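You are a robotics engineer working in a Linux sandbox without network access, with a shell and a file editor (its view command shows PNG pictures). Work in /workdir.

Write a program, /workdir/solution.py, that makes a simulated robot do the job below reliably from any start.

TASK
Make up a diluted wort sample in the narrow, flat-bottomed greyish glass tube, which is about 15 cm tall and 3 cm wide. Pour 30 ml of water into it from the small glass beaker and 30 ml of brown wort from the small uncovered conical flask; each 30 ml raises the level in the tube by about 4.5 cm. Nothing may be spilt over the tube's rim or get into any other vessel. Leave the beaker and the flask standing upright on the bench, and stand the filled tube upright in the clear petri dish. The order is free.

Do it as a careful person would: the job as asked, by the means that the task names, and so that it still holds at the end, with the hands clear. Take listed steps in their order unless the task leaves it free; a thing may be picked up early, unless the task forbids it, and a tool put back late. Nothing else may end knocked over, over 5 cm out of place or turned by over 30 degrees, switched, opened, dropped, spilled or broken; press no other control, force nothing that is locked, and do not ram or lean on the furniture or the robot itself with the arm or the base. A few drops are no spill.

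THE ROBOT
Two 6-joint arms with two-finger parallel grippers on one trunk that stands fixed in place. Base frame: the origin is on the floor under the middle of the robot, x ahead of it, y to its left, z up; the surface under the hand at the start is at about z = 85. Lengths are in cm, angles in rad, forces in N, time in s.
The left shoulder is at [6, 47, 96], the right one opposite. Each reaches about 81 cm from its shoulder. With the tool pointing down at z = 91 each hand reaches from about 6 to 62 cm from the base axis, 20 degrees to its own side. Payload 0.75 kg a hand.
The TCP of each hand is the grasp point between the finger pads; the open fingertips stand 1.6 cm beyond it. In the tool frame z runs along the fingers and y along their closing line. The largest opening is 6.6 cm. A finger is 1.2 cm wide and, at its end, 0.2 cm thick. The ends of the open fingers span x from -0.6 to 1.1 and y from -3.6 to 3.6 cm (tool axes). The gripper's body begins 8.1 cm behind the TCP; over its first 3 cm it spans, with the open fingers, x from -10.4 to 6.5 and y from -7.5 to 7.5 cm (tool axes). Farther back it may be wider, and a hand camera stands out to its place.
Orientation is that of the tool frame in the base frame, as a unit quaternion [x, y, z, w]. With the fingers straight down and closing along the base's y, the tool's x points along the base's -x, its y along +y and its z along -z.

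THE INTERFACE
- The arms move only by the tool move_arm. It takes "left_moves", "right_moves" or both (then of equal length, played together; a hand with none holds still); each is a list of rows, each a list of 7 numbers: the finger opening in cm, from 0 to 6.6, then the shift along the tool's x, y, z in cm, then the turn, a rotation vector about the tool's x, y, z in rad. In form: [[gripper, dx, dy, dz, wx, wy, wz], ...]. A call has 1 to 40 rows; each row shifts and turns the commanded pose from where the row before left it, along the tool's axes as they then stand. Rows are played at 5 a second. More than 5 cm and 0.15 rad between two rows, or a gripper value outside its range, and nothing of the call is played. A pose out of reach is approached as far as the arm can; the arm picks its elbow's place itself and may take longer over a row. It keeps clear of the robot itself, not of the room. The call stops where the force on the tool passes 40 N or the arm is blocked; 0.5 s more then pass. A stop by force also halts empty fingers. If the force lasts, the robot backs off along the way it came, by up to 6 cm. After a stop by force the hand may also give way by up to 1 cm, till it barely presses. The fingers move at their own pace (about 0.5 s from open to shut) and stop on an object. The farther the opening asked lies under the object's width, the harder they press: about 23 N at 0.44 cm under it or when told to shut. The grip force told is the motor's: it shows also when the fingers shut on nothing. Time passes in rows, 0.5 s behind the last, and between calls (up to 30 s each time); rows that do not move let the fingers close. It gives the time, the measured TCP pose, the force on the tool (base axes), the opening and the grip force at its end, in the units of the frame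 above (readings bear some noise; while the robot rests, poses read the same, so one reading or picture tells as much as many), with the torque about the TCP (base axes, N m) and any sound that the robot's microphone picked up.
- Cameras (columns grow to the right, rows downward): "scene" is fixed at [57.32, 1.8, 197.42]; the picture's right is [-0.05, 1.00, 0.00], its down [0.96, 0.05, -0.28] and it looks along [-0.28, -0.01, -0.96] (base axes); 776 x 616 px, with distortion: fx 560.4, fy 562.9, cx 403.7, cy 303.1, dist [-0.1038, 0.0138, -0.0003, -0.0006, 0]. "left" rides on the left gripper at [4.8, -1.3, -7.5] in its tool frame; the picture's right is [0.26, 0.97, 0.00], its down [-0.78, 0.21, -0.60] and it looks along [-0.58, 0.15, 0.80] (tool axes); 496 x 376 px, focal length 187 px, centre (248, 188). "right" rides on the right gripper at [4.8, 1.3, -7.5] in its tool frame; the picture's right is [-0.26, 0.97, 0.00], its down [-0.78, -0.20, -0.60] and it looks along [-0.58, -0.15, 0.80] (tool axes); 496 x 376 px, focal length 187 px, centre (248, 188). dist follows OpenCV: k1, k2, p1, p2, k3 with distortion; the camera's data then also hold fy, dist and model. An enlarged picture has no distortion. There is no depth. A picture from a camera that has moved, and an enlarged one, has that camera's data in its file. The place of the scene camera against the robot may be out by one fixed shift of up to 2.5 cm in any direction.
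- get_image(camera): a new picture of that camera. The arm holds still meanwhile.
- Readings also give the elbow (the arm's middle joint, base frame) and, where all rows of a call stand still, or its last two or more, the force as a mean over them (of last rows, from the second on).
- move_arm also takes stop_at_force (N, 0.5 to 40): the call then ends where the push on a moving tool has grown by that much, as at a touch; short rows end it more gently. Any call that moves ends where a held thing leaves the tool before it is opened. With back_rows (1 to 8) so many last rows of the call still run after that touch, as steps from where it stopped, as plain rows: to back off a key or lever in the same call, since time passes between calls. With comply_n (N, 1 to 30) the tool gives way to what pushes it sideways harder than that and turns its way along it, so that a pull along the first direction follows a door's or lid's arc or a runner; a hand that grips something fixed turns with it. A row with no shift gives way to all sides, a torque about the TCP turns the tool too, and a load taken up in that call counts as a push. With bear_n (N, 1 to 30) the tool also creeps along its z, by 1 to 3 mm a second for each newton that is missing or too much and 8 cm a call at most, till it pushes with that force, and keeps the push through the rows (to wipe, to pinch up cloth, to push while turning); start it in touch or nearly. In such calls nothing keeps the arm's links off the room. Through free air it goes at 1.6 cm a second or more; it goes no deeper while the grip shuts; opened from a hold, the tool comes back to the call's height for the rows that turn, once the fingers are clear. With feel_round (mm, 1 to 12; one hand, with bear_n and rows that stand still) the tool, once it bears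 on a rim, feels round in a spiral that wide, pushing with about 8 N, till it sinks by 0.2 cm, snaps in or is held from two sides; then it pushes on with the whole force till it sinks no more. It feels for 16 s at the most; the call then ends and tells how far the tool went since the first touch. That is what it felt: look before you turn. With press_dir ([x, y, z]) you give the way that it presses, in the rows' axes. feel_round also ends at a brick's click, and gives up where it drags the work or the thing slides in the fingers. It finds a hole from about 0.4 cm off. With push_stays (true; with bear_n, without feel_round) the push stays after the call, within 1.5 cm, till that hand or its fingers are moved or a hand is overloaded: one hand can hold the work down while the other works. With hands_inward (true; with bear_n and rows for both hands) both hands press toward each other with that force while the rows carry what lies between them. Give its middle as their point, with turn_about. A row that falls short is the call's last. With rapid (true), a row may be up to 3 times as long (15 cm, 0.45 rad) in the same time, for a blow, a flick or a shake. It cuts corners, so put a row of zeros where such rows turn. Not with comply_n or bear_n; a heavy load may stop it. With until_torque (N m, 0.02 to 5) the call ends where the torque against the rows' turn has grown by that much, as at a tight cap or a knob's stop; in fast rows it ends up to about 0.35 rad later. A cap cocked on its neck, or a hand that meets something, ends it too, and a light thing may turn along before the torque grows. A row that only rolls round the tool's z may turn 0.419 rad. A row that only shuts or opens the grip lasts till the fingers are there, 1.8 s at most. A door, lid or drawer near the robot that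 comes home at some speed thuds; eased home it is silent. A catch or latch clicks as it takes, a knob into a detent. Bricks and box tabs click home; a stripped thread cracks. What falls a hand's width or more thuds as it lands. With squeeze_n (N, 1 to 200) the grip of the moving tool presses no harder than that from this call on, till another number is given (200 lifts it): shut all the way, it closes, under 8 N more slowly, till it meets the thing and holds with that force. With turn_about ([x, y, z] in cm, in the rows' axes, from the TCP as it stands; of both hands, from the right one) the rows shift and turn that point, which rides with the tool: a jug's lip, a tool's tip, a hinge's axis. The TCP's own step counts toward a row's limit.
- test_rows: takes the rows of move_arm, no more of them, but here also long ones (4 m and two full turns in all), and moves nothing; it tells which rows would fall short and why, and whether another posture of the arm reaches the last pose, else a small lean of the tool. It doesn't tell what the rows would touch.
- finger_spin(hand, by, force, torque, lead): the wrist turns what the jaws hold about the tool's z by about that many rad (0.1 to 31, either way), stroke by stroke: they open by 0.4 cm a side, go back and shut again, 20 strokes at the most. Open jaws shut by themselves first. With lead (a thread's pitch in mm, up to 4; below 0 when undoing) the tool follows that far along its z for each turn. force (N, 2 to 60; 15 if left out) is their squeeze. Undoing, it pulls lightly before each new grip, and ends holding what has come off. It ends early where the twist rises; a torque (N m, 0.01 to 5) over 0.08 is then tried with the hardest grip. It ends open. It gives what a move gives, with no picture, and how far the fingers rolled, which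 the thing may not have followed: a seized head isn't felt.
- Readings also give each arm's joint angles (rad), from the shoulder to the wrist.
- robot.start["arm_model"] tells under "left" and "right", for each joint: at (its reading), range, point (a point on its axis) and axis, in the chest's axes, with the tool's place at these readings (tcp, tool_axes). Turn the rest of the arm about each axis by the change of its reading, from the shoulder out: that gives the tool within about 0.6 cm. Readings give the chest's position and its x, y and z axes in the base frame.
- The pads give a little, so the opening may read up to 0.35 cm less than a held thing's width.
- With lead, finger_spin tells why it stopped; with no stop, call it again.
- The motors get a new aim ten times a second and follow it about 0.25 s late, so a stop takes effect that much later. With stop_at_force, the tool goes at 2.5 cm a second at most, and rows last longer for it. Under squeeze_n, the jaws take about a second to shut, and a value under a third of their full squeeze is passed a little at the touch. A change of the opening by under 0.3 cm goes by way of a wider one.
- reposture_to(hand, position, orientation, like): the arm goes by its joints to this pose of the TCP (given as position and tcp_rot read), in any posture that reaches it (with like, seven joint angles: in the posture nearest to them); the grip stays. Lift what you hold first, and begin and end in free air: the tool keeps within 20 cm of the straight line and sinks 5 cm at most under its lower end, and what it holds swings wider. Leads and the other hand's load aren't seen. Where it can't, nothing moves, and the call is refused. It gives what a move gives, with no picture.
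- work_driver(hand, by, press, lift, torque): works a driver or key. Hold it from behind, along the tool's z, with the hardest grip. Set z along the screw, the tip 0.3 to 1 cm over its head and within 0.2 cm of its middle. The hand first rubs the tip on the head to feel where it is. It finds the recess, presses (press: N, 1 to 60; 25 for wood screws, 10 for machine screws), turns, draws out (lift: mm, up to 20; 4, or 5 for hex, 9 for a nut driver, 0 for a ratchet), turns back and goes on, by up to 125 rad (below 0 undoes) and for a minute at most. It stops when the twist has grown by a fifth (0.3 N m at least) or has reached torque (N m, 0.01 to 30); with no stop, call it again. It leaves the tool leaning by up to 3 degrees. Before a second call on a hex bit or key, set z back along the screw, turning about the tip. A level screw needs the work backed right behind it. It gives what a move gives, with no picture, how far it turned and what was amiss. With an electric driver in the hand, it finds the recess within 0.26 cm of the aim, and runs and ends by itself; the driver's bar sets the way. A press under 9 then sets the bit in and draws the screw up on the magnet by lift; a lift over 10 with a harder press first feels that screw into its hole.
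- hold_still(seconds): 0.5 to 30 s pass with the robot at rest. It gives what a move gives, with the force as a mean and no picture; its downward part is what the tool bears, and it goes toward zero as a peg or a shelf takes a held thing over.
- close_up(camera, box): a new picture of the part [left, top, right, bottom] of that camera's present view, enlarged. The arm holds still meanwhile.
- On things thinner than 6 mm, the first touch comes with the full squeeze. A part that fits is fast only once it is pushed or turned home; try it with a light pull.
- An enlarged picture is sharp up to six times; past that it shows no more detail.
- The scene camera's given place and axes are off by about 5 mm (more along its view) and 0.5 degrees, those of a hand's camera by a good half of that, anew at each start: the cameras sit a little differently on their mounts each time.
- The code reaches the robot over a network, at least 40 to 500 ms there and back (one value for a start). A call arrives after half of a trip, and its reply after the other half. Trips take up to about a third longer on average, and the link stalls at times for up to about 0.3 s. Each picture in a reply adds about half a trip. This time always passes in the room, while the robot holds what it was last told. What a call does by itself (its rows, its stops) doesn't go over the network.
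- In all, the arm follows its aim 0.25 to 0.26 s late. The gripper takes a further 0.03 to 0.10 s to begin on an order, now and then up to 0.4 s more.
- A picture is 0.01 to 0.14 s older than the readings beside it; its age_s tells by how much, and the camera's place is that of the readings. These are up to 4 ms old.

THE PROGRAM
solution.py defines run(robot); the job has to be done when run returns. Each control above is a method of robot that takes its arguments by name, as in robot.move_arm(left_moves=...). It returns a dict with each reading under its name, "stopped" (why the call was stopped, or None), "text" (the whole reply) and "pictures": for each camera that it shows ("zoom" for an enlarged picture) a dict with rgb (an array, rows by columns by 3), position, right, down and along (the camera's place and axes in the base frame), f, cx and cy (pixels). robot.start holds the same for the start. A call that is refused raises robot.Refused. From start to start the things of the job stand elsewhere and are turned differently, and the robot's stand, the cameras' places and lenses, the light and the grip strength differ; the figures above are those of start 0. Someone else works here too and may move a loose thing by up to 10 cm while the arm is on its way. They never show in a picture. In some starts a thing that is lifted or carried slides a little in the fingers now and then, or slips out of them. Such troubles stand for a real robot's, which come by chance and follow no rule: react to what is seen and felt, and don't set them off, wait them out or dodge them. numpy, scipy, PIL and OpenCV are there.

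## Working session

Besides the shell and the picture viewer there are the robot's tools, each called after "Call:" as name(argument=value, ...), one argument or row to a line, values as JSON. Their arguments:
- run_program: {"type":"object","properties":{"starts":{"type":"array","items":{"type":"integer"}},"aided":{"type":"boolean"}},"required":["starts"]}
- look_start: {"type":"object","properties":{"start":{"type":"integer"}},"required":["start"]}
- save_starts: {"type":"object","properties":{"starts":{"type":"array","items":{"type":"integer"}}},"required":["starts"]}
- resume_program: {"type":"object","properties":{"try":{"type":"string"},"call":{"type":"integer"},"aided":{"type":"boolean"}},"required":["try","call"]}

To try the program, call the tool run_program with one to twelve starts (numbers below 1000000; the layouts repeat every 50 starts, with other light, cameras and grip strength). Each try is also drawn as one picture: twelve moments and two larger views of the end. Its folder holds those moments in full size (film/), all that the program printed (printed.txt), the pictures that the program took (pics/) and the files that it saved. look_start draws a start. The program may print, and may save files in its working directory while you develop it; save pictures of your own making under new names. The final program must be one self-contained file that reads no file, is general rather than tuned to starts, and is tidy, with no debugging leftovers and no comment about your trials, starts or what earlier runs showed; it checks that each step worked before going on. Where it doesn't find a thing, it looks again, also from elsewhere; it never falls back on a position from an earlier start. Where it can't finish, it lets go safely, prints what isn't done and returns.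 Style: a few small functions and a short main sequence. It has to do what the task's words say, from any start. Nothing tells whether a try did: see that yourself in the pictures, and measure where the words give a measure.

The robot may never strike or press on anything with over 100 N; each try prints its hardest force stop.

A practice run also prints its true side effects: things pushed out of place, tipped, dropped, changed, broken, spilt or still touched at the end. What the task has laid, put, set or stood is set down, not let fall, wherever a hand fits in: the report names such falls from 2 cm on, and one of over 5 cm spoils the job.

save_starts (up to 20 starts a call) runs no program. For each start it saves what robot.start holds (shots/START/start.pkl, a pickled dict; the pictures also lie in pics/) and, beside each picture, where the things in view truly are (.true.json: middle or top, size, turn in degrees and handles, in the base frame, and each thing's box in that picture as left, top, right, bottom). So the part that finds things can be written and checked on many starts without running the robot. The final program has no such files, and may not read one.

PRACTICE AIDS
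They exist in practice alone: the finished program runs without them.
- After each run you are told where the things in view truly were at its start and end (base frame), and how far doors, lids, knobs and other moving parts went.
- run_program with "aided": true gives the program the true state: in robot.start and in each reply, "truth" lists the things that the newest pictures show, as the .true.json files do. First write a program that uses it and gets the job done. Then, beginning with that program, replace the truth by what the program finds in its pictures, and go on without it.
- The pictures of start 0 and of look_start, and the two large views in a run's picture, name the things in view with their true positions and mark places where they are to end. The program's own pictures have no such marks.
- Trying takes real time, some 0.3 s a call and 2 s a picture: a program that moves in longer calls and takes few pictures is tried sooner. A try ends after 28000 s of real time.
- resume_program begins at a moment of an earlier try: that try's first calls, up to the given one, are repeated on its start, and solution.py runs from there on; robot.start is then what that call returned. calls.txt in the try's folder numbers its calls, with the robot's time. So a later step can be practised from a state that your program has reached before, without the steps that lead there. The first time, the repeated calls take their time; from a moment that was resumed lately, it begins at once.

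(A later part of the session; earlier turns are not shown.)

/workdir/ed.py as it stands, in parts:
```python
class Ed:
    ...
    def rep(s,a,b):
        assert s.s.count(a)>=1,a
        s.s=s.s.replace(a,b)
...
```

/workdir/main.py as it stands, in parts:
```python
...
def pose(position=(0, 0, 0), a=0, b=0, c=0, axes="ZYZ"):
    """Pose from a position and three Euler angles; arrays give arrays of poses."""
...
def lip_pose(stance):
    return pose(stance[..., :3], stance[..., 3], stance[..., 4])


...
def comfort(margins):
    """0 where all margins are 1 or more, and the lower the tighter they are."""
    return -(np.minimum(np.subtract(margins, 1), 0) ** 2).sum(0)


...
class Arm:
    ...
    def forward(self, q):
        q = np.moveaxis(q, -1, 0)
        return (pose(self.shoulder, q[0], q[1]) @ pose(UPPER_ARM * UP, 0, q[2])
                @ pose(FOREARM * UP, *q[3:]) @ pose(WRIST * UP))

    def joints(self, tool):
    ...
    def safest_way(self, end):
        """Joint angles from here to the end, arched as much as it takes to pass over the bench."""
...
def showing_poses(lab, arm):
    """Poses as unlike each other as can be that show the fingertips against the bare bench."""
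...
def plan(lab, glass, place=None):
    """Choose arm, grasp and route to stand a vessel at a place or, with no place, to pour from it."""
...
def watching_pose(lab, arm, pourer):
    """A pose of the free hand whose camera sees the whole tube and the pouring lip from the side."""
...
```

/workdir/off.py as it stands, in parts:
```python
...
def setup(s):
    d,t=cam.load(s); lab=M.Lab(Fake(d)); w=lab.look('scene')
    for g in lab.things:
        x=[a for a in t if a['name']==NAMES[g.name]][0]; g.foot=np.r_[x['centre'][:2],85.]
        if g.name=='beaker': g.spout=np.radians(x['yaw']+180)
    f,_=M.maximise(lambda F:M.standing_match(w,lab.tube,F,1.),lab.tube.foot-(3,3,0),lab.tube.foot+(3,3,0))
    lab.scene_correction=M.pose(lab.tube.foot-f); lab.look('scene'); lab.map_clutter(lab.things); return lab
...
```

```bash
cd /workdir && sed -n 860,1400p main.py; cat harness.py; cat solution.py; cat ed.py; cat lg.sh
```

```text
    def __init__(self, lab, pourer, find_level):
        self.lab, self.arm, self.find_level = lab, lab.other(pourer.arm), find_level
        self.post = watching_pose(lab, self.arm, pourer)
        self.shift, self.dry = np.zeros(3), None

    def view(self):
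        picture = self.lab.zoom(self.arm.name, self.lab.tube.foot + 12.5 * UP, 11)
        picture.eye += self.shift
        return picture

    def take_post(self):
        self.arm.swing(self.post)
        self.arm.rest()
        self.lab.look(self.arm.name)
        seen, score = fit_standing(self.view(), self.lab.tube, self.lab.tube.foot, 1.2)
        if score < 0.26:
            raise Mishap("the tube is not seen where it was")
        self.shift = self.lab.tube.foot - seen

    def far_wall(self):
        """Log colour of the inside of the tube's far wall, a row for each height of SCALE."""
        picture, foot = self.view(), self.lab.tube.foot
        away = np.arctan2(*(foot - picture.eye)[1::-1]) + np.linspace(-0.9, 0.9, 41)
        colour = cv2.GaussianBlur(picture.rgb.astype(np.float32), (0, 0), 1.5)
        return np.log(picture.read(colour, foot + polar(1.45, away, SCALE[:, None])) + 10)

    def read(self):
        """The level in the tube, from how its wall differs from the dry wall of the first reading."""
        wall, level = self.far_wall(), self.lab.level
        if self.dry is None:
            self.dry = wall.copy()
            self.dry[SCALE < level + 0.3] = np.median(wall[SCALE > min(level, 11) + 0.5], 0)
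            return level
        change, above = wall - self.dry, SCALE > min(level, 11) + 2
        light, warm = change.mean(2), change[..., 0] - change[..., 2]
        light, warm = light - np.percentile(light[above], 55), warm - np.percentile(warm[above], 35)
        self.lab.level = self.find_level(light, warm, level)
        return self.lab.level

    def __enter__(self):
        return self

    def __exit__(self, *error):
        self.arm.park()


def wort_level(light, warm, last):
    """The top of the column that is brown, dark or glinting; drops on the wall cover too little to count."""
    wet = ((warm > 0.04) | (light > 0.1) | (light < -0.2)).astype(np.uint8)
    cover = cv2.morphologyEx(wet, cv2.MORPH_CLOSE, np.ones((5, 1))).mean(1)
    return max(SCALE[np.cumsum(cover - 0.75).argmax()] + 0.1, last - 1, TUBE_FLOOR)


def water_level(light, warm, last):
    """The far edge of the surface, which is darker than the wall where it neither glints nor foams."""
    shiny = (cv2.dilate(light, np.ones((3, 3))) > 0.05) | (warm > 0.08)
    dark = np.percentile(np.where(shiny, np.maximum(-light, 0.12), -light), 30, axis=1)
    edge = np.convolve(dark, np.repeat([-1, 1], 16) / 16, "same") * (SCALE > last - 1) * (SCALE < 12)
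    return SCALE[edge.argmax()] + 0.05 if edge.max() > 0.03 else last


# ---------------------------------------------------------------- the job

def stand(lab, glass, place, base=None):
    """Stand a vessel at a place, on the bench or on a base."""
    if norm(place - glass.foot) > 2.5:
        with plan(lab, glass, place) as hand:
            hand.take()
            hand.go(2)
            if base:
                lab.check_place(base, hand.arm)
            hand.set_down(hand.route[3])
        lab.survey()
    if norm((base.foot if base else place) - glass.foot) > 2.5:
        raise Mishap(f"the {glass.name} does not stand where it was put")


def fetch(lab, glass):
    """Bring a vessel to a free place within easy reach."""
    stand(lab, glass, handy_place(lab, glass, [(lab.nearer_arm(glass), glass.reach - 5)]))


def arrange(lab):
    """Stand vessels and tube so that both arms can work at the tube."""
    vessels = (lab.flask, lab.beaker)
    for glass in vessels:
        if lab.nearer_arm(glass).distance(glass.foot) > glass.reach:
            fetch(lab, glass)
    reaches = [(arm, 76) for arm in lab.arms] + [(lab.nearer_arm(glass), glass.reach) for glass in vessels]
    stand(lab, lab.tube, handy_place(lab, lab.tube, reaches))


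def trickle(hand, gauge, tilt, missing):
    """Tilt on from that angle, slowly, till the level has risen by nearly that much; gives the last angle."""
    levels = [hand.lab.level] * 2
    while tilt < hand.route[-1, 4]:
        hand.arm.correct()
        hand.move(np.r_[hand.route[-1, :4], tilt], 3)
        levels.append(gauge.read())
        mark("level %.2f" % levels[-1], hand, seen=hand.lab.tube.foot - gauge.shift)
        to_come = 0.1 + 0.62 * np.clip(levels[-1] - levels[-3], 0, 2)
        if 1.05 * (levels[-1] - min(levels)) + to_come > missing:       # under the stream the level reads low
            break
        if levels[-1] - max(levels[-3:-1]) < 0.3:
            tilt += hand.glass.step
    hand.move(hand.stance + (0, 0, 0.8, 0, -0.12))
    return tilt


def pour(lab, glass, find_level):
    """Pour from a vessel till it has raised the level in the tube by one portion."""
    target = lab.targets.setdefault(glass, lab.level + PORTION)
    if lab.level > target - SHORTFALL:
        return
    if glass.spout is not None and plan(lab, glass).margin < 0.5:
        fetch(lab, glass)
    with plan(lab, glass) as hand, Gauge(lab, hand, find_level) as gauge:
        hand.take()
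        hand.go(2)
        gauge.take_post()
        tilt = glass.onset - 0.1
        for _ in range(4):
            hand.go(3)
            hand.arm.settle()
            hand.arm.rest()
            hand.measure([gauge.view(), lab.zoom("scene", hand.stance[:3] - polar(4, hand.stance[3]), 10)])
            mark("level %.2f" % gauge.read(), hand, seen=lab.tube.foot - gauge.shift)
            tilt = trickle(hand, gauge, tilt, target - lab.level) - 2 * glass.step
            hand.move(hand.route[3])
            hand.go(2)
            mark("final level %.2f" % gauge.read(), hand, seen=lab.tube.foot - gauge.shift)
            if lab.level > target - SHORTFALL:
                break
        else:
            raise Mishap(f"too little has come from the {glass.name}")
    lab.survey()


def serve(lab):
    stand(lab, lab.tube, lab.dish.foot + 0.4 * UP, lab.dish)


def log(*a): pass
def mark(*a, **k): pass


def attempt(lab, step, *arguments):
    """Try a step till it has worked, with a fresh look at the bench after each mishap."""
    for tries in range(4):
        try:
            if tries:
                lab.survey()
            step(lab, *arguments)
            return True
        except (Mishap, lab.robot.Refused) as why:
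            print("Mishap:", why)
            log("MISHAP", why)
    return False


def prepare(lab):
    for arm in lab.arms:
        arm.park()
    calibrate(lab)
    lab.survey()


def run(robot):
    lab = Lab(robot)
    steps = {"finding the glassware": (prepare,),
             "making room to pour": (arrange,),
             "pouring the wort": (pour, lab.flask, wort_level),
             "pouring the water": (pour, lab.beaker, water_level),
             "standing the tube in the dish": (serve,)}
    for done, step in enumerate(steps.values()):
        if not attempt(lab, *step):
            print("Not done:", ", ".join(list(steps)[done:]))
            return
    print(f"Done: the tube stands in the dish, filled to {lab.level:.1f} cm.")
import sys; sys.path.insert(0,'/workdir')
import numpy as np, traceback, importlib, shutil, time, os, pickle, glob
import main, rec
importlib.reload(rec); importlib.reload(main)
def run(robot,job=None,cached=False):
    shutil.copy('/workdir/main.py','main_used.py')
    r=rec.Rec(robot); f=open('log.txt','w'); t0=time.process_time()
    def log(*a):
        print(f'#{r.n} t={r.last["clock"]:.0f}',*a,file=f,flush=True)
    r.log=log
    def mark(tag,c=None,**kw):
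        s=''
        if c is not None:
            g=c.glass; body=c.arm.tool@np.linalg.inv(c.grasp)@main.body_pose(g)
            mid=main.placed(body,np.array([[0,0,g.height/2]]))[0]; tilt=np.degrees(np.arccos(np.clip(body[2,2],-1,1)))
            t=r.truth.get(g.name)
            s=f'{g.name} w={c.arm.width:.2f} tilt {tilt:.1f}'
            if t: s+=f' true {t["tilt"]} true-believed {np.array(t["centre"])-mid}'
            s+=f' lag {c.arm.tool[:3,3]-c.arm.forward(c.arm.goal)[:3,3]}'
            kw.update(believed=body,tool=c.arm.tool,glass=g.name,tube=c.lab.tube.foot,arm=c.arm.name)
        log('MARK',tag,s); r.note('mark',mark=tag,**kw)
    main.log=log; main.mark=mark
    move=main.Carrier.move
    def cmove(self,*a,**k):
        move(self,*a,**k)
        if self.holding: mark('~',self)
    main.Carrier.move=cmove
    init=main.Picture.__init__
    def pinit(self,*a,**k):
        init(self,*a,**k); r.note('picture',eye=self.eye.copy(),axes=self.axes.copy())
    main.Picture.__init__=pinit
    cal=main.calibrate; cf=(['-']+sorted(glob.glob('/workdir/runs/*_start'+os.getcwd().split('start')[-1]+'/calib.pkl')))[-1]
    def calibrate(lab):
        if cached and os.path.exists(cf):
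            lab.scene_correction,lab.arms[0].offsets,lab.arms[1].offsets=pickle.load(open(cf,'rb'))
        else:
            cal(lab); pickle.dump((lab.scene_correction,lab.arms[0].offsets,lab.arms[1].offsets),open('calib.pkl','wb'))
    main.calibrate=calibrate
    try: (job or main.run)(r)
    except Exception as x: print('EXC',repr(x)); log(traceback.format_exc())
    log('END cpu',round(time.process_time()-t0),{k:(v['centre'],v['tilt']) for k,v in r.truth.items()})
import sys; sys.path.insert(0,'/workdir')
import harness
def run(robot): harness.run(robot,None,True)
class Ed:
    def __init__(s,f='main.py'): s.f=f; s.s=open(f).read()
    def rep(s,a,b):
        assert s.s.count(a)>=1,a
        s.s=s.s.replace(a,b)
    def between(s,a,b,new):
        i=s.s.index(a); j=s.s.index(b,i) if b else len(s.s); s.s=s.s[:i]+new+s.s[j:]
    def __enter__(s): return s
    def __exit__(s,t,*a):
        if t is None: open(s.f,'w').write(s.s)
#!/bin/bash
grep -v -e tips -e ' fit ' -e 'MARK ~' runs/$1/log.txt | sed 's/MARK //; s/true-believed//; s/array//g; s/  */ /g' | cut -c1-170
```

```bash
cd /workdir && python3 - <<'E'
from ed import Ed
with Ed() as e:
    e.rep("""        ways = ways[ahead.min(1) >= min(10, ahead[0].min())]        # the wrist stays off the shoulder's axis
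""","""        usable = ahead.min(1) >= min(10, ahead[0].min())            # the wrist stays off the shoulder's axis
""")
    e.rep("return ways[(comfort(margins).sum(1) - 0.1 * arches.ravel()).argmax()]","return ways[np.where(usable, comfort(margins).sum(1) - 0.1 * arches.ravel(), -np.inf).argmax()]")
E
cat rec.py; cat off.py; ls runs | tail -30; df -h . | tail -1
```

```text
"""Development only: records every call of a try, and loads the record again."""
import time, pickle, numpy as np, cv2, glob, os
np.set_printoptions(precision=2,suppress=True,linewidth=190)
NAMES={'tube':'comparison tube','beaker':'small beaker','flask':'small wort flask','dish':'petri dish'}
class Rec:
    def __init__(s,robot):
        s.r=robot; s.start=robot.start; s.Refused=robot.Refused; s.n=0; s.tag=''; s.log=print; s.truth={}; s.f=open('rec.pkl','wb'); s.see(robot.start); s.last=robot.start
    def see(s,r):
        for t in r.get('truth') or []:
            for k,v in NAMES.items():
                if t['name']==v:
                    o=s.truth.get(k)
                    if o and np.linalg.norm(np.subtract(o['centre'],t['centre']))>0.6 and min(x.get(a+'_grip_width',9) for x in (r,s.last) for a in('left','right'))>6: s.log('MOVED',k,o['centre'],t['centre'],t['tilt'],r.get('left_position'),r.get('right_position'))
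                    s.truth[k]=t
    def note(s,kind,**kw):
        pickle.dump(dict(n=s.n,call=kind,tag=s.tag,truth=dict(s.truth),**kw),s.f); s.f.flush()
    def __getattr__(s,name):
        def call(**kw):
            s.n+=1
            t0=time.time(); r=getattr(s.r,name)(**kw); wall=time.time()-t0; s.see(r)
            if 'left_position' in r: s.last=r
            for k,p in (r.get('pictures') or {}).items(): p['id']=f'{s.n:03d}_{k}'
            pics={k:{a:b for a,b in p.items() if a!='rgb'} for k,p in (r.get('pictures') or {}).items()}
            ex=[l for l in r['text'].split('\n') if not l.startswith(('left_','right_','chest','clock','stops so far')) and 'joints allow' not in l]
            if (ex or r['stopped']) and not pics: s.log(f'{name} TEXT',ex,r['stopped'])
            s.note(name,wall=wall,kw=kw,pics=pics,read={k:v for k,v in s.last.items() if k not in('pictures','truth','arm_model')})
            return r
        return call
def load(d):
    out=[]
    with open(d+'/rec.pkl','rb') as f:
        while True:
            try: out.append(pickle.load(f))
            except EOFError: break
    files=iter(sorted((f for f in glob.glob(d+'/pics/*.png') if '/000_' not in f),key=lambda f:int(os.path.basename(f).split('_')[0])))
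    for e in out:
        e['dir']=d
        if e.get('pics'): e['file']=next(files)
    return out
def pic(e):
    p=dict(list(e['pics'].values())[0]); p['rgb']=cv2.imread(e['file'])[...,::-1].copy(); return p
def sheet(ims,cols,w,out='m.png'):
    ims=[cv2.resize(i,(w,int(i.shape[0]*w/i.shape[1])),interpolation=cv2.INTER_AREA if w<i.shape[1] else cv2.INTER_CUBIC) for i in ims]
    h=max(i.shape[0] for i in ims); ims=[np.pad(i,((0,h-i.shape[0]),(0,0),(0,0))) for i in ims]
    while len(ims)%cols: ims.append(ims[0]*0)
    cv2.imwrite(out,np.vstack([np.hstack(ims[i:i+cols]) for i in range(0,len(ims),cols)]))
def pictures(E):
    """call number -> main.Picture as the program had it"""
    import main as M
    out={}
    for a,b in zip(E,E[1:]):
        if a.get('pics') and b['call']=='picture':
            def make(a=a,b=b):
                p=M.Picture(pic(a),np.eye(4)); p.eye=b['eye'].copy(); p.axes=b['axes']; p.camera=a['kw']['camera']; p.truth=a['truth']; p.read_=a['read']; return p
            out[a['n']]=make
    return out
def draw(p,sets,k=2):
    im=cv2.resize(p.rgb[...,::-1],None,fx=k,fy=k,interpolation=cv2.INTER_CUBIC)
    for curves,col in sets:
        for c in curves:
            for z in p.pixels(c).ravel():
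                if abs(z)<5000: cv2.circle(im,(int(z.real*k),int(z.imag*k)),1,col,-1)
    return im
"""offline: planner on the saved starts, with true places"""
import sys,time,numpy as np,cv2,cam,main as M
from rec import NAMES,sheet
class Fake:
    def __init__(s,d): s.start=d
    def get_image(s,camera): return s.start
def setup(s):
    d,t=cam.load(s); lab=M.Lab(Fake(d)); w=lab.look('scene')
    for g in lab.things:
        x=[a for a in t if a['name']==NAMES[g.name]][0]; g.foot=np.r_[x['centre'][:2],85.]
        if g.name=='beaker': g.spout=np.radians(x['yaw']+180)
    f,_=M.maximise(lambda F:M.standing_match(w,lab.tube,F,1.),lab.tube.foot-(3,3,0),lab.tube.foot+(3,3,0))
    lab.scene_correction=M.pose(lab.tube.foot-f); lab.look('scene'); lab.map_clutter(lab.things); return lab
if __name__=='__main__':
  for s in map(int,sys.argv[1:]):
    lab=setup(s); o=[]
    def log(k,*a):
        if k=='plan': o.append(f'{a[0][0]}{a[1][0]}'+(f'{a[2]:+d} {np.delete(a[3],1).round(1)} {a[4]} '+' '.join(f'{"eg"[i%2]}{i//2}={m:.1f}' for i,m in enumerate(a[5]) if m<.7) if a[4]<-.25 else ''))
        elif k=='station': o.append(f'S{a[0][0]} {a[1][:2].round().astype(int)} {a[2]}')
        else: o.append(f'w{a[0][0]:.1f}')
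    M.log=log; t0=time.time()
    def stand(lab,g,P):
        if P is not g.foot: M.plan(lab,g,P); g.foot=P
    def stand(lab,g,P):
        if np.linalg.norm(P-g.foot)>2.5:
            c=M.plan(lab,g,P); g.foot=P
            if g.spout is not None: g.spout+=c.route[-1,3]-c.route[0,3]
    M.stand=stand
    try:
        M.arrange(lab)
        for g in (lab.flask,lab.beaker):
            if g.spout is not None and M.plan(lab,g).margin<.5: M.fetch(lab,g)
            else: o[-1:]=o[-1:]*(g.spout is None)
            c=M.plan(lab,g); M.watching_pose(lab,lab.other(c.arm),c)
        stand(lab,lab.tube,lab.dish.foot)
    except M.Mishap as e: o.append('FAIL')
    print(s,'|'.join(' '.join(x.replace('. ',' ').replace('.]',']').replace('[ ','[').split()) for x in o),flush=True)
011_start16
011_start19
011_start2
011_start21
011_start26
011_start3
011_start32
011_start35
011_start5
012_start13
012_start14
012_start2
012_start21
013_start0
014_start28
015_start24
015_start4
015_start7
016_start1
016_start10
016_start13
016_start14
016_start17
016_start2
016_start24
016_start30
016_start32
016_start4
016_start5
016_start8
/dev/vda        252G  2.8G   79G   4% /
```

```bash
cd /workdir && grep -n "usable" main.py && python3 -c "import main" && cat > sw.py <<'E'
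"""offline: swings between random working poses keep one IK branch"""
import numpy as np, off, main as M
lab=off.setup(2); bad=0; n=0
for arm in lab.arms:
    poses=list(M.showing_poses(lab,arm))+[M.pose((14,25*arm.side,118),-1.2*arm.side,np.pi)]
    for g in (lab.flask,lab.beaker):
        c=M.plan(lab,g)
        poses.append(M.lip_pose(c.route[1])@c.grasp if c.arm is arm else M.watching_pose(lab,arm,c))
    for a in poses:
        for b in poses:
            arm.goal=arm.joints(a); w=arm.safest_way(arm.joints(b)); n+=1
            if abs(arm.joints(arm.forward(w))-w).max()>1e-3: bad+=1
print(n,bad)
E
python3 sw.py
```

```text
437:        usable = ahead.min(1) >= min(10, ahead[0].min())            # the wrist stays off the shoulder's axis
442:        return ways[np.where(usable, comfort(margins).sum(1) - 0.1 * arches.ravel(), -np.inf).argmax()]
722 0
```

Call:
run_program(
  starts=[2,5,10,13,14,30,32,1],
  aided=true,
)

```text
start 2: the program ran to its end; ended at 399 s after 300 calls; force stops 0; side effects: none; picture: runs/017_start2/film.png
truly, at the start (base frame, cm): small beaker middle [37.9, 3.0, 89.8], turned 160.0 degrees; comparison tube middle [40.7, 20.2, 92.5], turned -129.0 degrees; culture bench top [55.0, -30.0, 85.0], turned -180.0 degrees; small wort flask middle [48.6, 40.3, 92.1], turned -89.0 degrees; petri dish middle [53.9, 3.2, 85.7], turned -132.0 degrees; paper cover middle [47.2, 53.0, 101.0], turned -177.0 degrees; paper cover middle [35.5, 69.6, 101.3], turned -177.0 degrees; paper cover middle [39.3, 42.3, 89.3], turned 180.0 degrees; paper cover middle [47.1, 64.5, 100.9], turned -155.0 degrees; thin glass rod middle [56.9, -55.8, 109.2], turned 180.0 degrees; large wort flask middle [47.2, 53.0, 93.8], turned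 -177.0 degrees; indicator flask middle [56.4, -56.0, 104.5], turned 180.0 degrees; hot plate dial middle [44.4, -63.5, 93.1], turned to 0.0 degrees (shut 0.0, open 270.0); large wort flask middle [35.5, 69.6, 93.8], turned -177.0 degrees; large water flask middle [47.1, 64.5, 93.8], turned -155.0 degrees; bath lid middle [64.8, 39.5, 104.4], turned -126.0 degrees
truly, at the end (base frame, cm): small beaker middle [38.6, 8.3, 89.8], turned -164.0 degrees; comparison tube middle [54.0, 2.9, 92.9], turned -137.0 degrees; culture bench top [55.0, -30.0, 85.0], turned -180.0 degrees; small wort flask middle [49.7, 39.5, 92.1], turned -88.0 degrees; petri dish middle [53.9, 3.2, 85.7], turned -132.0 degrees; paper cover middle [39.3, 42.3, 89.3], turned 180.0 degrees
truly, parts that move: hot plate dial turns from 0 (shut) to 270 (open) degrees: 0 at the start, 0 to 0 on the way, 0 at the end; bath power button slides from 0 (shut) to 2 (open) mm: -0 at the start, -0 to -0 on the way, -0 at the end; bath temperature dial turns from 0 (shut) to 300 (open) degrees: 0 at the start, 0 to 0 on the way, 0 at the end; second bench drawer slides from 0 (shut) to 360 (open) mm: 30 at the start, 30 to 30 on the way, 30 at the end
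Done: the tube stands in the dish, filled to 10.2 cm.

start 5: the program ran to its end; ended at 470 s after 341 calls; force stops 0; side effects: none; picture: runs/017_start5/film.png
truly, at the start (base frame, cm): small beaker middle [46.1, -6.6, 89.8], turned 102.0 degrees; comparison tube middle [38.5, 19.5, 92.5], turned 173.0 degrees; culture bench top [60.0, -25.0, 85.0], turned -180.0 degrees; small wort flask middle [46.1, 34.4, 92.1], turned 98.0 degrees; petri dish middle [69.5, 8.7, 85.7], turned -85.0 degrees; hot plate dial middle [49.4, -58.5, 93.1], turned to 0.0 degrees (shut 0.0, open 270.0); thin glass rod middle [61.9, -50.8, 109.2], turned 180.0 degrees; indicator flask middle [61.4, -51.0, 104.5], turned 180.0 degrees; bath power button middle [60.4, 21.7, 95.2], slid to -0.0 (shut 0.0, open 0.2); bath temperature dial middle [59.7, 27.4, 94.9], turned to 0.0 degrees (shut 0.0, open 300.0); hot plate middle [61.7, -52.5, 90.0], turned 180.0 degrees; bath lid middle [69.8, 26.9, 104.4], turned -132.0 degrees; bath ring middle [69.8, 26.9, 103.2], turned -180.0 degrees; paper cover middle [44.3, 47.3, 89.3], turned 180.0 degrees
truly, at the end (base frame, cm): small beaker middle [46.5, -19.8, 89.8], turned 78.0 degrees; comparison tube middle [69.1, 8.5, 92.9], turned 164.0 degrees; culture bench top [60.0, -25.0, 85.0], turned -180.0 degrees; small wort flask middle [46.2, 33.2, 92.1], turned 96.0 degrees; petri dish middle [69.5, 8.7, 85.7], turned -85.0 degrees
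truly, parts that move: hot plate dial turns from 0 (shut) to 270 (open) degrees: 0 at the start, 0 to 0 on the way, 0 at the end; bath power button slides from 0 (shut) to 2 (open) mm: -0 at the start, -0 to -0 on the way, -0 at the end; bath temperature dial turns from 0 (shut) to 300 (open) degrees: 0 at the start, 0 to 0 on the way, 0 at the end; third bench drawer slides from 0 (shut) to 360 (open) mm: 0 at the start, 0 to 0 on the way, 0 at the end; fourth bench drawer slides from 0 (shut) to 360 (open) mm: 0 at the start, 0 to 0 on the way, 0 at the end; second bench drawer slides from 0 (shut) to 360 (open) mm: 30 at the start, 30 to 30 on the way, 30 at the end
Mishap: stopped in row 10 (left hand): the held thing left the tool; the commanded pose is now the measured one
Mishap: the dish is not seen where it was
Done: the tube stands in the dish, filled to 9.4 cm.

start 10: the program ran to its end; ended at 919 s after 634 calls; force stops 0; side effects: none; picture: runs/017_start10/film.png
truly, at the start (base frame, cm): small beaker middle [50.8, 4.0, 89.8], turned 169.0 degrees; comparison tube middle [53.0, 17.6, 92.5], turned 15.0 degrees; culture bench top [60.0, -25.0, 85.0], turned -180.0 degrees; small wort flask middle [44.0, 36.4, 92.1], turned 24.0 degrees; petri dish middle [70.0, 10.1, 85.7], turned 176.0 degrees; paper cover middle [52.2, 58.0, 101.0], turned -177.0 degrees; paper cover middle [44.3, 47.3, 89.3], turned 180.0 degrees; hot plate dial middle [49.4, -58.5, 93.1], turned to 0.0 degrees (shut 0.0, open 270.0); paper cover middle [40.5, 74.6, 101.3], turned -177.0 degrees; thin glass rod middle [61.9, -50.8, 109.2], turned 180.0 degrees; indicator flask middle [61.4, -51.0, 104.5], turned 180.0 degrees; paper cover middle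 [52.1, 69.5, 100.9], turned -155.0 degrees; large wort flask middle [52.2, 58.0, 93.8], turned -177.0 degrees; large wort flask middle [40.5, 74.6, 93.8], turned -177.0 degrees; large water flask middle [52.1, 69.5, 93.8], turned -155.0 degrees; bath temperature dial middle [59.7, 27.4, 94.9], turned to 0.0 degrees (shut 0.0, open 300.0)
truly, at the end (base frame, cm): small beaker middle [43.3, 11.0, 89.8], turned 175.0 degrees; comparison tube middle [53.0, 17.6, 92.5], turned 15.0 degrees; culture bench top [60.0, -25.0, 85.0], turned -180.0 degrees; small wort flask middle [44.0, 36.1, 92.1], turned 26.0 degrees; petri dish middle [70.0, 10.1, 85.7], turned 176.0 degrees
truly, parts that move: hot plate dial turns from 0 (shut) to 270 (open) degrees: 0 at the start, 0 to 0 on the way, 0 at the end; bath temperature dial turns from 0 (shut) to 300 (open) degrees: 0 at the start, 0 to 0 on the way, 0 at the end; bath power button slides from 0 (shut) to 2 (open) mm: -0 at the start, -0 to -0 on the way, -0 at the end; third bench drawer slides from 0 (shut) to 360 (open) mm: 0 at the start, 0 to 0 on the way, 0 at the end; second bench drawer slides from 0 (shut) to 360 (open) mm: 30 at the start, 30 to 30 on the way, 30 at the end
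Mishap: too little has come from the beaker
Mishap: too little has come from the beaker
Mishap: too little has come from the beaker
Mishap: too little has come from the beaker
Not done: pouring the water, standing the tube in the dish

start 13: the program ran to its end; ended at 401 s after 237 calls; force stops 0; side effects: none; picture: runs/017_start13/film.png
truly, at the start (base frame, cm): small beaker middle [34.7, -7.6, 89.8], turned 28.0 degrees; comparison tube middle [46.6, 3.5, 92.5], turned -48.0 degrees; culture bench top [55.0, -35.0, 85.0], turned -180.0 degrees; small wort flask middle [45.0, 19.4, 92.1], turned 125.0 degrees; petri dish middle [64.7, -22.1, 85.7], turned -112.0 degrees; paper cover middle [47.2, 48.0, 101.0], turned -177.0 degrees; paper cover middle [35.5, 64.6, 101.3], turned -177.0 degrees; paper cover middle [47.1, 59.5, 100.9], turned -155.0 degrees; paper cover middle [39.3, 37.3, 89.3], turned 180.0 degrees; large wort flask middle [47.2, 48.0, 93.8], turned -177.0 degrees; large wort flask middle [35.5, 64.6, 93.8], turned -177.0 degrees; large water flask middle [47.1, 59.5, 93.8], turned -155.0 degrees; paper cover middle [47.4, 72.5, 100.9], turned -157.0 degrees; bath lid middle [64.8, 52.1, 104.4], turned -160.0 degrees; bath ring middle [64.8, 52.1, 103.2], turned -180.0 degrees; bath lid middle [64.8, 34.5, 104.4], turned -126.0 degrees
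truly, at the end (base frame, cm): small beaker middle [34.6, -7.4, 89.8], turned 25.0 degrees; comparison tube middle [64.8, -21.9, 92.9], turned -43.0 degrees; culture bench top [55.0, -35.0, 85.0], turned -180.0 degrees; small wort flask middle [45.1, 18.8, 92.1], turned 124.0 degrees; petri dish middle [64.7, -22.1, 85.7], turned -112.0 degrees; paper cover middle [39.3, 37.3, 89.3], turned 180.0 degrees; paper cover middle [47.2, 48.0, 101.0], turned -177.0 degrees
truly, parts that move: bath power button slides from 0 (shut) to 2 (open) mm: -0 at the start, -0 to -0 on the way, -0 at the end; bath temperature dial turns from 0 (shut) to 300 (open) degrees: 0 at the start, 0 to 0 on the way, 0 at the end; second bench drawer slides from 0 (shut) to 360 (open) mm: 30 at the start, 30 to 30 on the way, 30 at the end
Done: the tube stands in the dish, filled to 12.0 cm.

start 14: the program ran to its end; ended at 874 s after 635 calls; force stops 0; side effects: none; picture: runs/017_start14/film.png
truly, at the start (base frame, cm): small beaker middle [54.9, 0.6, 89.8], turned 63.0 degrees; comparison tube middle [34.8, 17.5, 92.5], turned -138.0 degrees; culture bench top [55.0, -30.0, 85.0], turned -180.0 degrees; small wort flask middle [37.7, 32.6, 92.1], turned -26.0 degrees; petri dish middle [59.6, -17.3, 85.7], turned 21.0 degrees; paper cover middle [47.2, 53.0, 101.0], turned -177.0 degrees; paper cover middle [35.5, 69.6, 101.3], turned -177.0 degrees; paper cover middle [39.3, 42.3, 89.3], turned 180.0 degrees; paper cover middle [47.1, 64.5, 100.9], turned -155.0 degrees; thin glass rod middle [56.9, -55.8, 109.2], turned 180.0 degrees; large wort flask middle [47.2, 53.0, 93.8], turned -177.0 degrees; indicator flask middle [56.4, -56.0, 104.5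], turned 180.0 degrees; hot plate dial middle [44.4, -63.5, 93.1], turned to 0.0 degrees (shut 0.0, open 270.0); large wort flask middle [35.5, 69.6, 93.8], turned -177.0 degrees; large water flask middle [47.1, 64.5, 93.8], turned -155.0 degrees; bath lid middle [64.8, 39.5, 104.4], turned -126.0 degrees
truly, at the end (base frame, cm): small beaker middle [39.3, 3.7, 89.8], turned 118.0 degrees; comparison tube middle [40.6, 18.9, 92.5], turned -139.0 degrees; culture bench top [55.0, -30.0, 85.0], turned -180.0 degrees; small wort flask middle [37.9, 32.2, 92.1], turned -27.0 degrees; petri dish middle [59.6, -17.3, 85.7], turned 21.0 degrees; paper cover middle [39.3, 42.3, 89.3], turned 180.0 degrees
truly, parts that move: hot plate dial turns from 0 (shut) to 270 (open) degrees: 0 at the start, 0 to 0 on the way, 0 at the end; bath power button slides from 0 (shut) to 2 (open) mm: -0 at the start, -0 to -0 on the way, -0 at the end; bath temperature dial turns from 0 (shut) to 300 (open) degrees: 0 at the start, 0 to 0 on the way, 0 at the end; second bench drawer slides from 0 (shut) to 360 (open) mm: 30 at the start, 30 to 30 on the way, 30 at the end
Mishap: too little has come from the beaker
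Mishap: too little has come from the beaker
Mishap: too little has come from the beaker
Mishap: too little has come from the beaker
Not done: pouring the water, standing the tube in the dish

start 30: the program ran to its end; ended at 447 s after 282 calls; force stops 0; side effects: none; picture: runs/017_start30/film.png
truly, at the start (base frame, cm): small beaker middle [48.4, 14.5, 89.8], turned 15.0 degrees; comparison tube middle [37.6, 19.9, 92.5], turned -37.0 degrees; culture bench top [55.0, -25.0, 85.0], turned -180.0 degrees; small wort flask middle [48.9, 42.4, 92.1], turned 104.0 degrees; petri dish middle [54.6, -11.3, 85.7], turned 7.0 degrees; paper cover middle [47.2, 58.0, 101.0], turned -177.0 degrees; paper cover middle [39.3, 47.3, 89.3], turned 180.0 degrees; thin glass rod middle [56.9, -50.8, 109.2], turned 180.0 degrees; hot plate dial middle [44.4, -58.5, 93.1], turned to 0.0 degrees (shut 0.0, open 270.0); indicator flask middle [56.4, -51.0, 104.5], turned 180.0 degrees; paper cover middle [35.5, 74.6, 101.3], turned -177.0 degrees; paper cover middle [47.1, 69.5, 100.9], turned -155.0 degrees; large wort flask middle [47.2, 58.0, 93.8], turned -177.0 degrees; bath lid middle [64.8, 44.5, 104.4], turned -126.0 degrees; bath ring middle [64.8, 44.5, 103.2], turned -180.0 degrees; large wort flask middle [35.5, 74.6, 93.8], turned -177.0 degrees
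truly, at the end (base frame, cm): small beaker middle [38.2, 7.7, 89.8], turned -5.0 degrees; comparison tube middle [54.8, -11.1, 92.9], turned -86.0 degrees; culture bench top [55.0, -25.0, 85.0], turned -180.0 degrees; small wort flask middle [49.3, 42.1, 92.1], turned 102.0 degrees; petri dish middle [54.6, -11.3, 85.7], turned 7.0 degrees; paper cover middle [39.3, 47.3, 89.3], turned 180.0 degrees
truly, parts that move: hot plate dial turns from 0 (shut) to 270 (open) degrees: 0 at the start, 0 to 0 on the way, 0 at the end; bath temperature dial turns from 0 (shut) to 300 (open) degrees: 0 at the start, 0 to 0 on the way, 0 at the end; bath power button slides from 0 (shut) to 2 (open) mm: -0 at the start, -0 to -0 on the way, -0 at the end; second bench drawer slides from 0 (shut) to 360 (open) mm: 30 at the start, 30 to 30 on the way, 30 at the end
Done: the tube stands in the dish, filled to 9.8 cm.

start 32: the program ran to its end; ended at 429 s after 298 calls; force stops 0; side effects: none; picture: runs/017_start32/film.png
truly, at the start (base frame, cm): small beaker middle [42.4, -10.1, 89.8], turned 105.0 degrees; comparison tube middle [44.8, 15.6, 92.5], turned 164.0 degrees; culture bench top [55.0, -30.0, 85.0], turned -180.0 degrees; small wort flask middle [48.0, 34.3, 92.1], turned 89.0 degrees; petri dish middle [61.7, 5.1, 85.7], turned 106.0 degrees; paper cover middle [47.2, 53.0, 101.0], turned -177.0 degrees; paper cover middle [35.5, 69.6, 101.3], turned -177.0 degrees; paper cover middle [39.3, 42.3, 89.3], turned 180.0 degrees; paper cover middle [47.1, 64.5, 100.9], turned -155.0 degrees; thin glass rod middle [56.9, -55.8, 109.2], turned 180.0 degrees; large wort flask middle [47.2, 53.0, 93.8], turned -177.0 degrees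; indicator flask middle [56.4, -56.0, 104.5], turned 180.0 degrees; hot plate dial middle [44.4, -63.5, 93.1], turned to 0.0 degrees (shut 0.0, open 270.0); large wort flask middle [35.5, 69.6, 93.8], turned -177.0 degrees; large water flask middle [47.1, 64.5, 93.8], turned -155.0 degrees; bath lid middle [64.8, 39.5, 104.4], turned -126.0 degrees
truly, at the end (base frame, cm): small beaker middle [42.7, -25.9, 89.8], turned 152.0 degrees; comparison tube middle [61.7, 5.0, 92.9], turned 169.0 degrees; culture bench top [55.0, -30.0, 85.0], turned -180.0 degrees; small wort flask middle [48.2, 34.0, 92.1], turned 90.0 degrees; petri dish middle [61.7, 5.1, 85.7], turned 106.0 degrees; paper cover middle [39.3, 42.3, 89.3], turned 180.0 degrees
truly, parts that move: hot plate dial turns from 0 (shut) to 270 (open) degrees: 0 at the start, 0 to 0 on the way, 0 at the end; bath temperature dial turns from 0 (shut) to 300 (open) degrees: 0 at the start, 0 to 0 on the way, 0 at the end; second bench drawer slides from 0 (shut) to 360 (open) mm: 30 at the start, 30 to 30 on the way, 30 at the end; bath power button slides from 0 (shut) to 2 (open) mm: -0 at the start, -0 to -0 on the way, -0 at the end
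Done: the tube stands in the dish, filled to 9.1 cm.

start 1: the program ran to its end; ended at 516 s after 299 calls; force stops 0; side effects: none; picture: runs/017_start1/film.png
truly, at the start (base frame, cm): small beaker middle [37.3, -5.4, 89.8], turned -11.0 degrees; comparison tube middle [48.1, 7.6, 92.5], turned 161.0 degrees; culture bench top [60.0, -35.0, 85.0], turned 180.0 degrees; small wort flask middle [45.7, 17.9, 92.1], turned -92.0 degrees; petri dish middle [61.4, -0.5, 85.7], turned 84.0 degrees; paper cover middle [40.5, 64.6, 101.3], turned -177.0 degrees; paper cover middle [52.2, 48.0, 101.0], turned -177.0 degrees; paper cover middle [52.1, 59.5, 100.9], turned -156.0 degrees; paper cover middle [44.3, 37.3, 89.3], turned 180.0 degrees; large wort flask middle [40.5, 64.6, 93.8], turned -177.0 degrees; large wort flask middle [52.2, 48.0, 93.8], turned -177.0 degrees; large water flask middle [52.1, 59.5, 93.8], turned -156.0 degrees; bath lid middle [69.8, 52.1, 104.4], turned -160.0 degrees; bath ring middle [69.8, 52.1, 103.2], turned 180.0 degrees; large water flask middle [52.4, 72.5, 93.8], turned -157.0 degrees; bath lid middle [69.8, 34.5, 104.4], turned -126.0 degrees
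truly, at the end (base frame, cm): small beaker middle [47.5, -28.9, 89.8], turned -12.0 degrees; comparison tube middle [62.0, -0.2, 92.9], turned 138.0 degrees; culture bench top [60.0, -35.0, 85.0], turned 180.0 degrees; small wort flask middle [46.0, 17.7, 92.1], turned -92.0 degrees; petri dish middle [61.4, -0.5, 85.7], turned 84.0 degrees; paper cover middle [44.3, 37.3, 89.3], turned 180.0 degrees
truly, parts that move: bath power button slides from 0 (shut) to 2 (open) mm: -0 at the start, -0 to -0 on the way, -0 at the end; bath temperature dial turns from 0 (shut) to 300 (open) degrees: 0 at the start, 0 to 0 on the way, 0 at the end; second bench drawer slides from 0 (shut) to 360 (open) mm: 30 at the start, 30 to 30 on the way, 30 at the end; third bench drawer slides from 0 (shut) to 360 (open) mm: 0 at the start, 0 to 0 on the way, 0 at the end; hot plate dial turns from 0 (shut) to 270 (open) degrees: 0 at the start, 0 to 0 on the way, 0 at the end
Done: the tube stands in the dish, filled to 10.0 cm.
```

```bash
cd /workdir; for s in 2 5 10 13 14 30 32 1; do echo "== $s"; grep -E "level|MOVED|MISHAP" runs/017_start$s/log.txt | awk '{ if ($4=="level") printf "%s@%s ", $5, $9; else if ($4=="final") printf "FINAL %s\n", $6; else print substr($0,1,150) }' | head -12 | cut -c1-600; done; cat g4.py
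```

```text
== 2
0.30@71.2 0.30@78.3 0.30@79.3 0.30@79.6 0.30@80.0 0.30@80.5 0.30@80.7 0.30@81.2 0.30@82.2 0.30@82.5 0.30@82.7 0.30@83.1 0.30@83.9 0.30@84.2 0.30@84.4 0.95@85.2 1.75@85.2 2.20@85.0 2.30@84.9 2.30@85.6 2.50@85.9 3.10@86.4 3.70@86.4 4.00@86.5 FINAL 4.30
4.30@71.5 4.25@85.6 4.30@86.1 4.30@86.1 4.30@87.0 4.20@87.5 4.05@87.5 4.20@88.1 4.50@89.0 FINAL 5.65
5.65@55.9 5.45@63.2 6.05@64.5 6.05@64.3 6.05@65.2 6.05@65.8 6.05@67.1 6.05@67.9 6.05@68.5 6.05@69.7 5.90@70.5 6.80@71.4 7.10@71.5 7.00@70.9 7.30@72.5 7.85@73.5 8.05@72.9 8.10@74.1 8.65@74.9 8.75@74.9 9.10@76.0 9.35@76.0 FINAL 9.50
9.50@56.2 9.50@74.2 9.55@75.0 9.55@76.0 9.55@76.7 9.55@77.7 9.95@78.5 FINAL 10.15
== 5
0.30@71.5 0.30@77.1 0.30@78.9 0.30@79.4 0.30@80.7 0.30@81.0 0.30@81.0 0.30@81.2 0.30@82.1 0.30@82.1 0.30@82.4 0.30@83.0 0.30@83.7 0.30@84.5 0.30@84.5 0.30@85.0 0.30@85.3 0.70@85.8 1.30@86.4 1.85@86.2 2.25@86.2 2.45@86.4 2.55@86.3 2.65@86.8 2.85@87.2 3.25@87.8 3.80@87.7 4.15@87.7 FINAL 4.60
4.60@56.1 4.65@62.9 4.60@64.2 4.65@64.8 4.65@66.1 4.65@66.9 4.15@68.0 4.40@68.9 4.95@69.4 5.15@69.8 5.45@70.5 5.95@70.5 6.05@70.3 6.15@71.4 6.30@72.2 6.85@73.2 7.15@73.5 7.55@74.2 7.85@74.1 7.95@74.0 7.95@74.7 8.25@75.7 FINAL 8.40
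8.50@56.4 8.50@73.7 8.50@74.9 8.65@75.9 8.75@76.9 9.25@77.5 FINAL 9.35
#278 t=357 MISHAP stopped in row 10 (left hand): the held thing left the tool; the commanded pose is now the measured one
#312 t=415 MISHAP the dish is not seen where it was
== 10
0.30@70.8 0.30@78.1 0.30@79.1 0.30@79.5 0.30@80.4 0.30@80.5 0.30@81.0 0.30@81.4 0.30@82.4 0.30@82.5 0.30@82.5 0.30@82.8 0.30@83.6 14.05@84.6 FINAL 13.35
13.35@56.3 13.35@63.0 13.35@64.4 13.35@64.9 13.35@66.1 13.35@67.0 13.35@67.8 13.35@68.9 13.35@69.5 13.35@70.4 13.35@71.5 13.35@72.4 13.35@73.1 13.35@74.1 13.35@75.0 13.35@76.2 13.35@76.8 13.35@77.4 13.35@79.0 13.35@79.3 13.35@80.4 FINAL 13.35
13.35@56.4 13.35@79.1 13.35@80.4 FINAL 13.35
13.35@55.8 13.35@79.6 13.35@80.4 FINAL 13.35
13.35@55.6 13.35@79.3 13.35@80.3 FINAL 13.35
#231 t=357 MISHAP too little has come from the beaker
13.35@56.0 13.35@63.0 13.35@64.2 13.35@65.1 13.35@66.0 13.35@67.0 13.35@67.7 13.35@68.6 13.35@69.7 13.35@70.6 13.35@71.4 13.35@72.5 13.35@73.2 13.35@74.0 13.35@75.1 13.35@75.9 13.35@77.3 13.35@77.7 13.35@78.5 13.35@79.7 13.35@80.1 FINAL 13.35
13.35@55.9 13.35@79.3 13.35@80.6 FINAL 13.35
13.35@55.9 13.35@79.5 13.35@80.6 FINAL 13.35
13.35@55.6 13.35@79.7 13.35@80.6 FINAL 13.35
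#363 t=542 MISHAP too little has come from the beaker
13.35@56.0 13.35@63.0 13.35@64.2 13.35@65.2 13.35@66.0 13.35@66.9 13.35@68.0 13.35@68.8 13.35@69.5 13.35@70.4 13.35@71.5 13.35@72.4 13.35@73.1 13.35@74.2 13.35@75.0 13.35@75.8 13.35@77.0 13.35@77.9 13.35@78.7 13.35@79.7 13.35@80.0 FINAL 13.35
== 13
0.30@70.8 0.30@78.1 0.30@79.4 0.30@79.8 0.30@80.0 0.30@80.5 0.30@81.1 0.30@81.8 0.30@82.0 0.30@82.1 0.30@82.9 0.90@83.0 1.00@83.3 1.35@83.8 2.20@83.9 2.35@84.0 2.50@84.2 3.00@85.0 3.50@84.9 3.60@84.5 3.90@84.8 3.70@84.8 3.85@84.9 4.10@86.0 3.10@86.1 5.35@86.9 FINAL 6.70
6.70@56.2 6.80@63.0 6.80@64.1 6.80@65.1 6.80@66.1 6.80@66.7 6.20@67.8 6.55@68.7 7.05@69.4 7.50@70.0 7.75@69.3 7.10@71.0 8.55@71.4 8.70@71.2 8.85@72.2 12.00@72.9 FINAL 12.00
== 14
0.30@71.3 0.30@78.2 0.30@79.2 0.30@79.3 0.30@80.2 0.30@80.6 0.30@81.0 0.30@81.5 0.30@82.0 0.30@81.9 0.55@82.8 0.50@83.4 1.75@83.6 14.05@83.9 FINAL 13.35
13.35@56.0 13.35@63.0 13.35@64.1 13.35@65.2 13.35@66.0 13.35@67.0 13.35@67.8 13.35@68.8 13.35@69.6 13.35@70.4 13.35@71.2 13.35@72.2 13.35@73.1 13.35@74.2 13.35@74.9 13.35@75.8 13.35@76.5 13.35@77.8 13.35@78.8 13.35@79.6 13.35@80.2 FINAL 13.35
13.35@55.7 13.35@79.6 13.35@80.2 FINAL 13.35
13.35@55.8 13.35@79.5 13.35@80.4 FINAL 13.35
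13.35@55.8 13.35@79.4 13.35@80.3 FINAL 13.35
#256 t=373 MISHAP too little has come from the beaker
13.35@55.9 13.35@63.0 13.35@64.3 13.35@64.9 13.35@66.1 13.35@66.9 13.35@67.6 13.35@68.6 13.35@69.4 13.35@70.7 13.35@71.5 13.35@72.5 13.35@72.8 13.35@74.0 13.35@74.8 13.35@75.8 13.35@76.9 13.35@77.5 13.35@78.9 13.35@79.5 13.35@80.2 FINAL 13.35
13.35@55.7 13.35@79.6 13.35@80.4 FINAL 13.35
13.35@55.8 13.35@79.5 13.35@80.5 FINAL 13.35
13.35@55.8 13.35@79.6 13.35@80.6 FINAL 13.35
#382 t=538 MISHAP too little has come from the beaker
13.35@55.5 13.35@63.1 13.35@64.2 13.35@64.9 13.35@65.9 13.35@67.1 13.35@67.8 13.35@68.9 13.35@69.4 13.35@70.6 13.35@71.5 13.35@71.9 13.35@73.1 13.35@74.0 13.35@75.0 13.35@76.0 13.35@77.0 13.35@77.6 13.35@78.8 13.35@79.2 13.35@80.3 FINAL 13.35
== 30
0.30@70.8 0.30@79.0 0.30@78.9 0.30@79.7 0.30@79.8 0.30@80.6 0.30@81.2 0.30@81.7 0.30@81.9 0.30@81.9 0.30@82.8 0.30@83.0 0.30@83.2 0.30@83.8 0.30@84.9 0.90@85.3 2.25@85.3 2.00@85.4 2.25@85.4 2.30@85.7 2.55@86.2 3.20@86.9 4.15@87.0 FINAL 4.30
4.35@71.9 4.35@85.9 4.35@86.0 4.25@86.8 4.50@87.7 FINAL 5.20
5.20@56.0 5.45@63.1 5.45@64.0 5.45@65.0 4.70@65.8 5.35@66.9 5.80@67.9 6.20@67.9 6.05@67.8 6.45@68.3 6.70@69.7 7.15@70.4 7.90@70.6 8.00@70.6 8.20@71.4 8.65@72.3 FINAL 8.25
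8.55@56.1 8.65@70.3 8.50@71.2 8.65@72.2 8.75@73.1 9.00@74.0 9.70@75.1 FINAL 9.75
== 32
0.30@71.8 0.30@78.3 0.30@78.7 0.30@79.6 0.30@79.7 0.30@80.6 0.30@81.0 0.30@81.7 0.30@81.9 0.30@82.5 0.30@83.0 0.30@83.0 0.30@83.6 0.30@84.1 0.30@84.9 0.30@84.9 0.30@85.7 1.35@86.1 2.15@86.4 2.80@86.3 2.75@86.1 2.85@86.1 2.95@86.6 3.40@87.6 4.15@87.6 FINAL 4.40
4.40@55.9 4.75@63.0 4.75@63.4 4.75@64.0 4.75@65.1 4.75@66.1 4.75@66.8 4.75@68.1 5.80@68.5 6.15@68.5 6.25@69.0 6.45@69.3 6.80@70.5 6.90@70.5 7.30@71.1 7.55@71.5 8.10@72.3 8.30@72.3 FINAL 8.15
8.20@56.1 8.30@70.1 8.30@71.5 8.30@72.2 8.30@73.2 8.50@74.0 9.05@75.0 FINAL 9.05
== 1
0.30@71.0 0.30@78.7 0.30@79.6 0.30@79.9 0.30@80.0 0.30@80.1 0.30@81.1 0.30@81.7 0.30@81.9 0.30@81.6 0.30@82.7 0.30@83.3 1.05@84.0 1.85@83.8 1.95@83.8 1.90@84.0 2.20@84.5 2.55@84.8 3.15@85.6 3.90@85.2 FINAL 4.05
4.00@71.5 4.00@83.7 4.00@84.4 3.70@85.8 3.95@85.6 4.00@85.9 4.45@86.3 FINAL 5.25
5.25@55.6 5.30@63.3 5.30@64.1 5.30@65.4 5.30@66.4 5.30@66.8 5.05@67.5 5.40@68.6 6.05@69.4 6.50@69.7 6.75@70.0 7.10@70.3 7.10@70.6 7.30@70.9 7.65@72.5 8.35@72.5 8.35@72.4 8.35@73.1 8.70@73.8 9.05@74.4 FINAL 9.10
9.20@55.7 9.20@72.2 9.20@73.1 9.20@74.2 9.35@74.9 9.60@76.1 FINAL 9.95
"""raw rectified views of the tube during pours: g4.py glass run..."""
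import sys,g1,rec,main as M,numpy as np,cv2
from main import *
def view(p,foot):
    h=np.arange(-1.5,15,.06); away=np.arctan2(*(foot-p.eye)[1::-1]); s=np.linspace(-1.7,1.7,70)
    P=foot+polar(1.45,away,h[:,None])+polar(s,away+pi/2)
    im=p.read(p.rgb,P)[::-1,:,::-1].astype(float); return np.clip(im*200/np.percentile(im,97),0,255).astype(np.uint8).copy()
rows=[]
for run in sys.argv[2:]:
    run,a=run.split(':')
    for S in g1.series(run):
        if S[0][3]['glass']!=sys.argv[1]: continue
        row=[]
        for n,p,f,e in (S[:1]+S[int(a):])[:22]:
            im=view(p,f); L=float(e['mark'].split()[-1]); y=int((15-L)/.06); cv2.line(im,(0,y),(8,y),(0,0,255),2); cv2.putText(im,e['mark'][0]+str(n),(2,12),0,.4,(255,0,0),1); row.append(np.pad(im,((0,3),(0,3),(0,0))))
        row=np.hstack(row); rows.append(np.pad(row,((0,0),(0,22*73-row.shape[1]),(0,0))))
im=np.vstack(rows); cv2.imwrite('m.png',im[:,:np.nonzero(im.sum((0,2)))[0].max()])
```

```bash
cd /workdir && cat g1.py | head -40; python3 g4.py flask 017_start10:5 017_start14:5 017_start13:9 017_start2:14 017_start30:12
```

```text
import sys,rec,main as M,numpy as np,cv2
from main import *
def series(run):
    E=rec.load('runs/'+run); P=rec.pictures(E); out=[]; last=None
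    lab=None
    for e in E:
        if e['call']=='mark' and 'level' in e['mark']:
            p=P[max(n for n in P if n<=e['n'])]()
            if last!=e['glass']:
                out.append([]); last=e['glass']
                seen=e.get('seen')
                if seen is None:
                    import off,cam; tube=M.Lab(off.Fake(cam.load(0)[0])).tube
                    seen,_=maximise(lambda f:standing_match(p,tube,f,2.),e['tube']-1.5,e['tube']+1.5,4000)
            out[-1].append((e['n'],p,seen,e))
    return out
def strip(p,foot):
    h=np.arange(0,14,.05); away=np.arctan2(*(foot-p.eye)[1::-1])+np.linspace(-.9,.9,21)
    return np.log(p.read(cv2.GaussianBlur(p.rgb.astype(np.float32),(0,0),1),foot+polar(1.45,away,h[:,None]))+10)
if __name__=='__main__':
    rows=[]
    for run in sys.argv[1:]:
        for S in series(run):
            R=strip(*S[0][1:3]); row=[]
            for n,p,f,e in S[-34:]:
                D=strip(p,f)-R; D-=np.median(D[-60:],(0,1))
                row.append(np.pad(cv2.resize(np.clip(128+D[::-1,:,::-1]*600,0,255).astype(np.uint8),(50,280)),((0,4),(0,4),(0,0))))
            row=np.hstack(row); rows.append(np.pad(row,((0,0),(0,34*54-row.shape[1]),(0,0))))
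    cv2.imwrite('m.png',np.vstack(rows))
```

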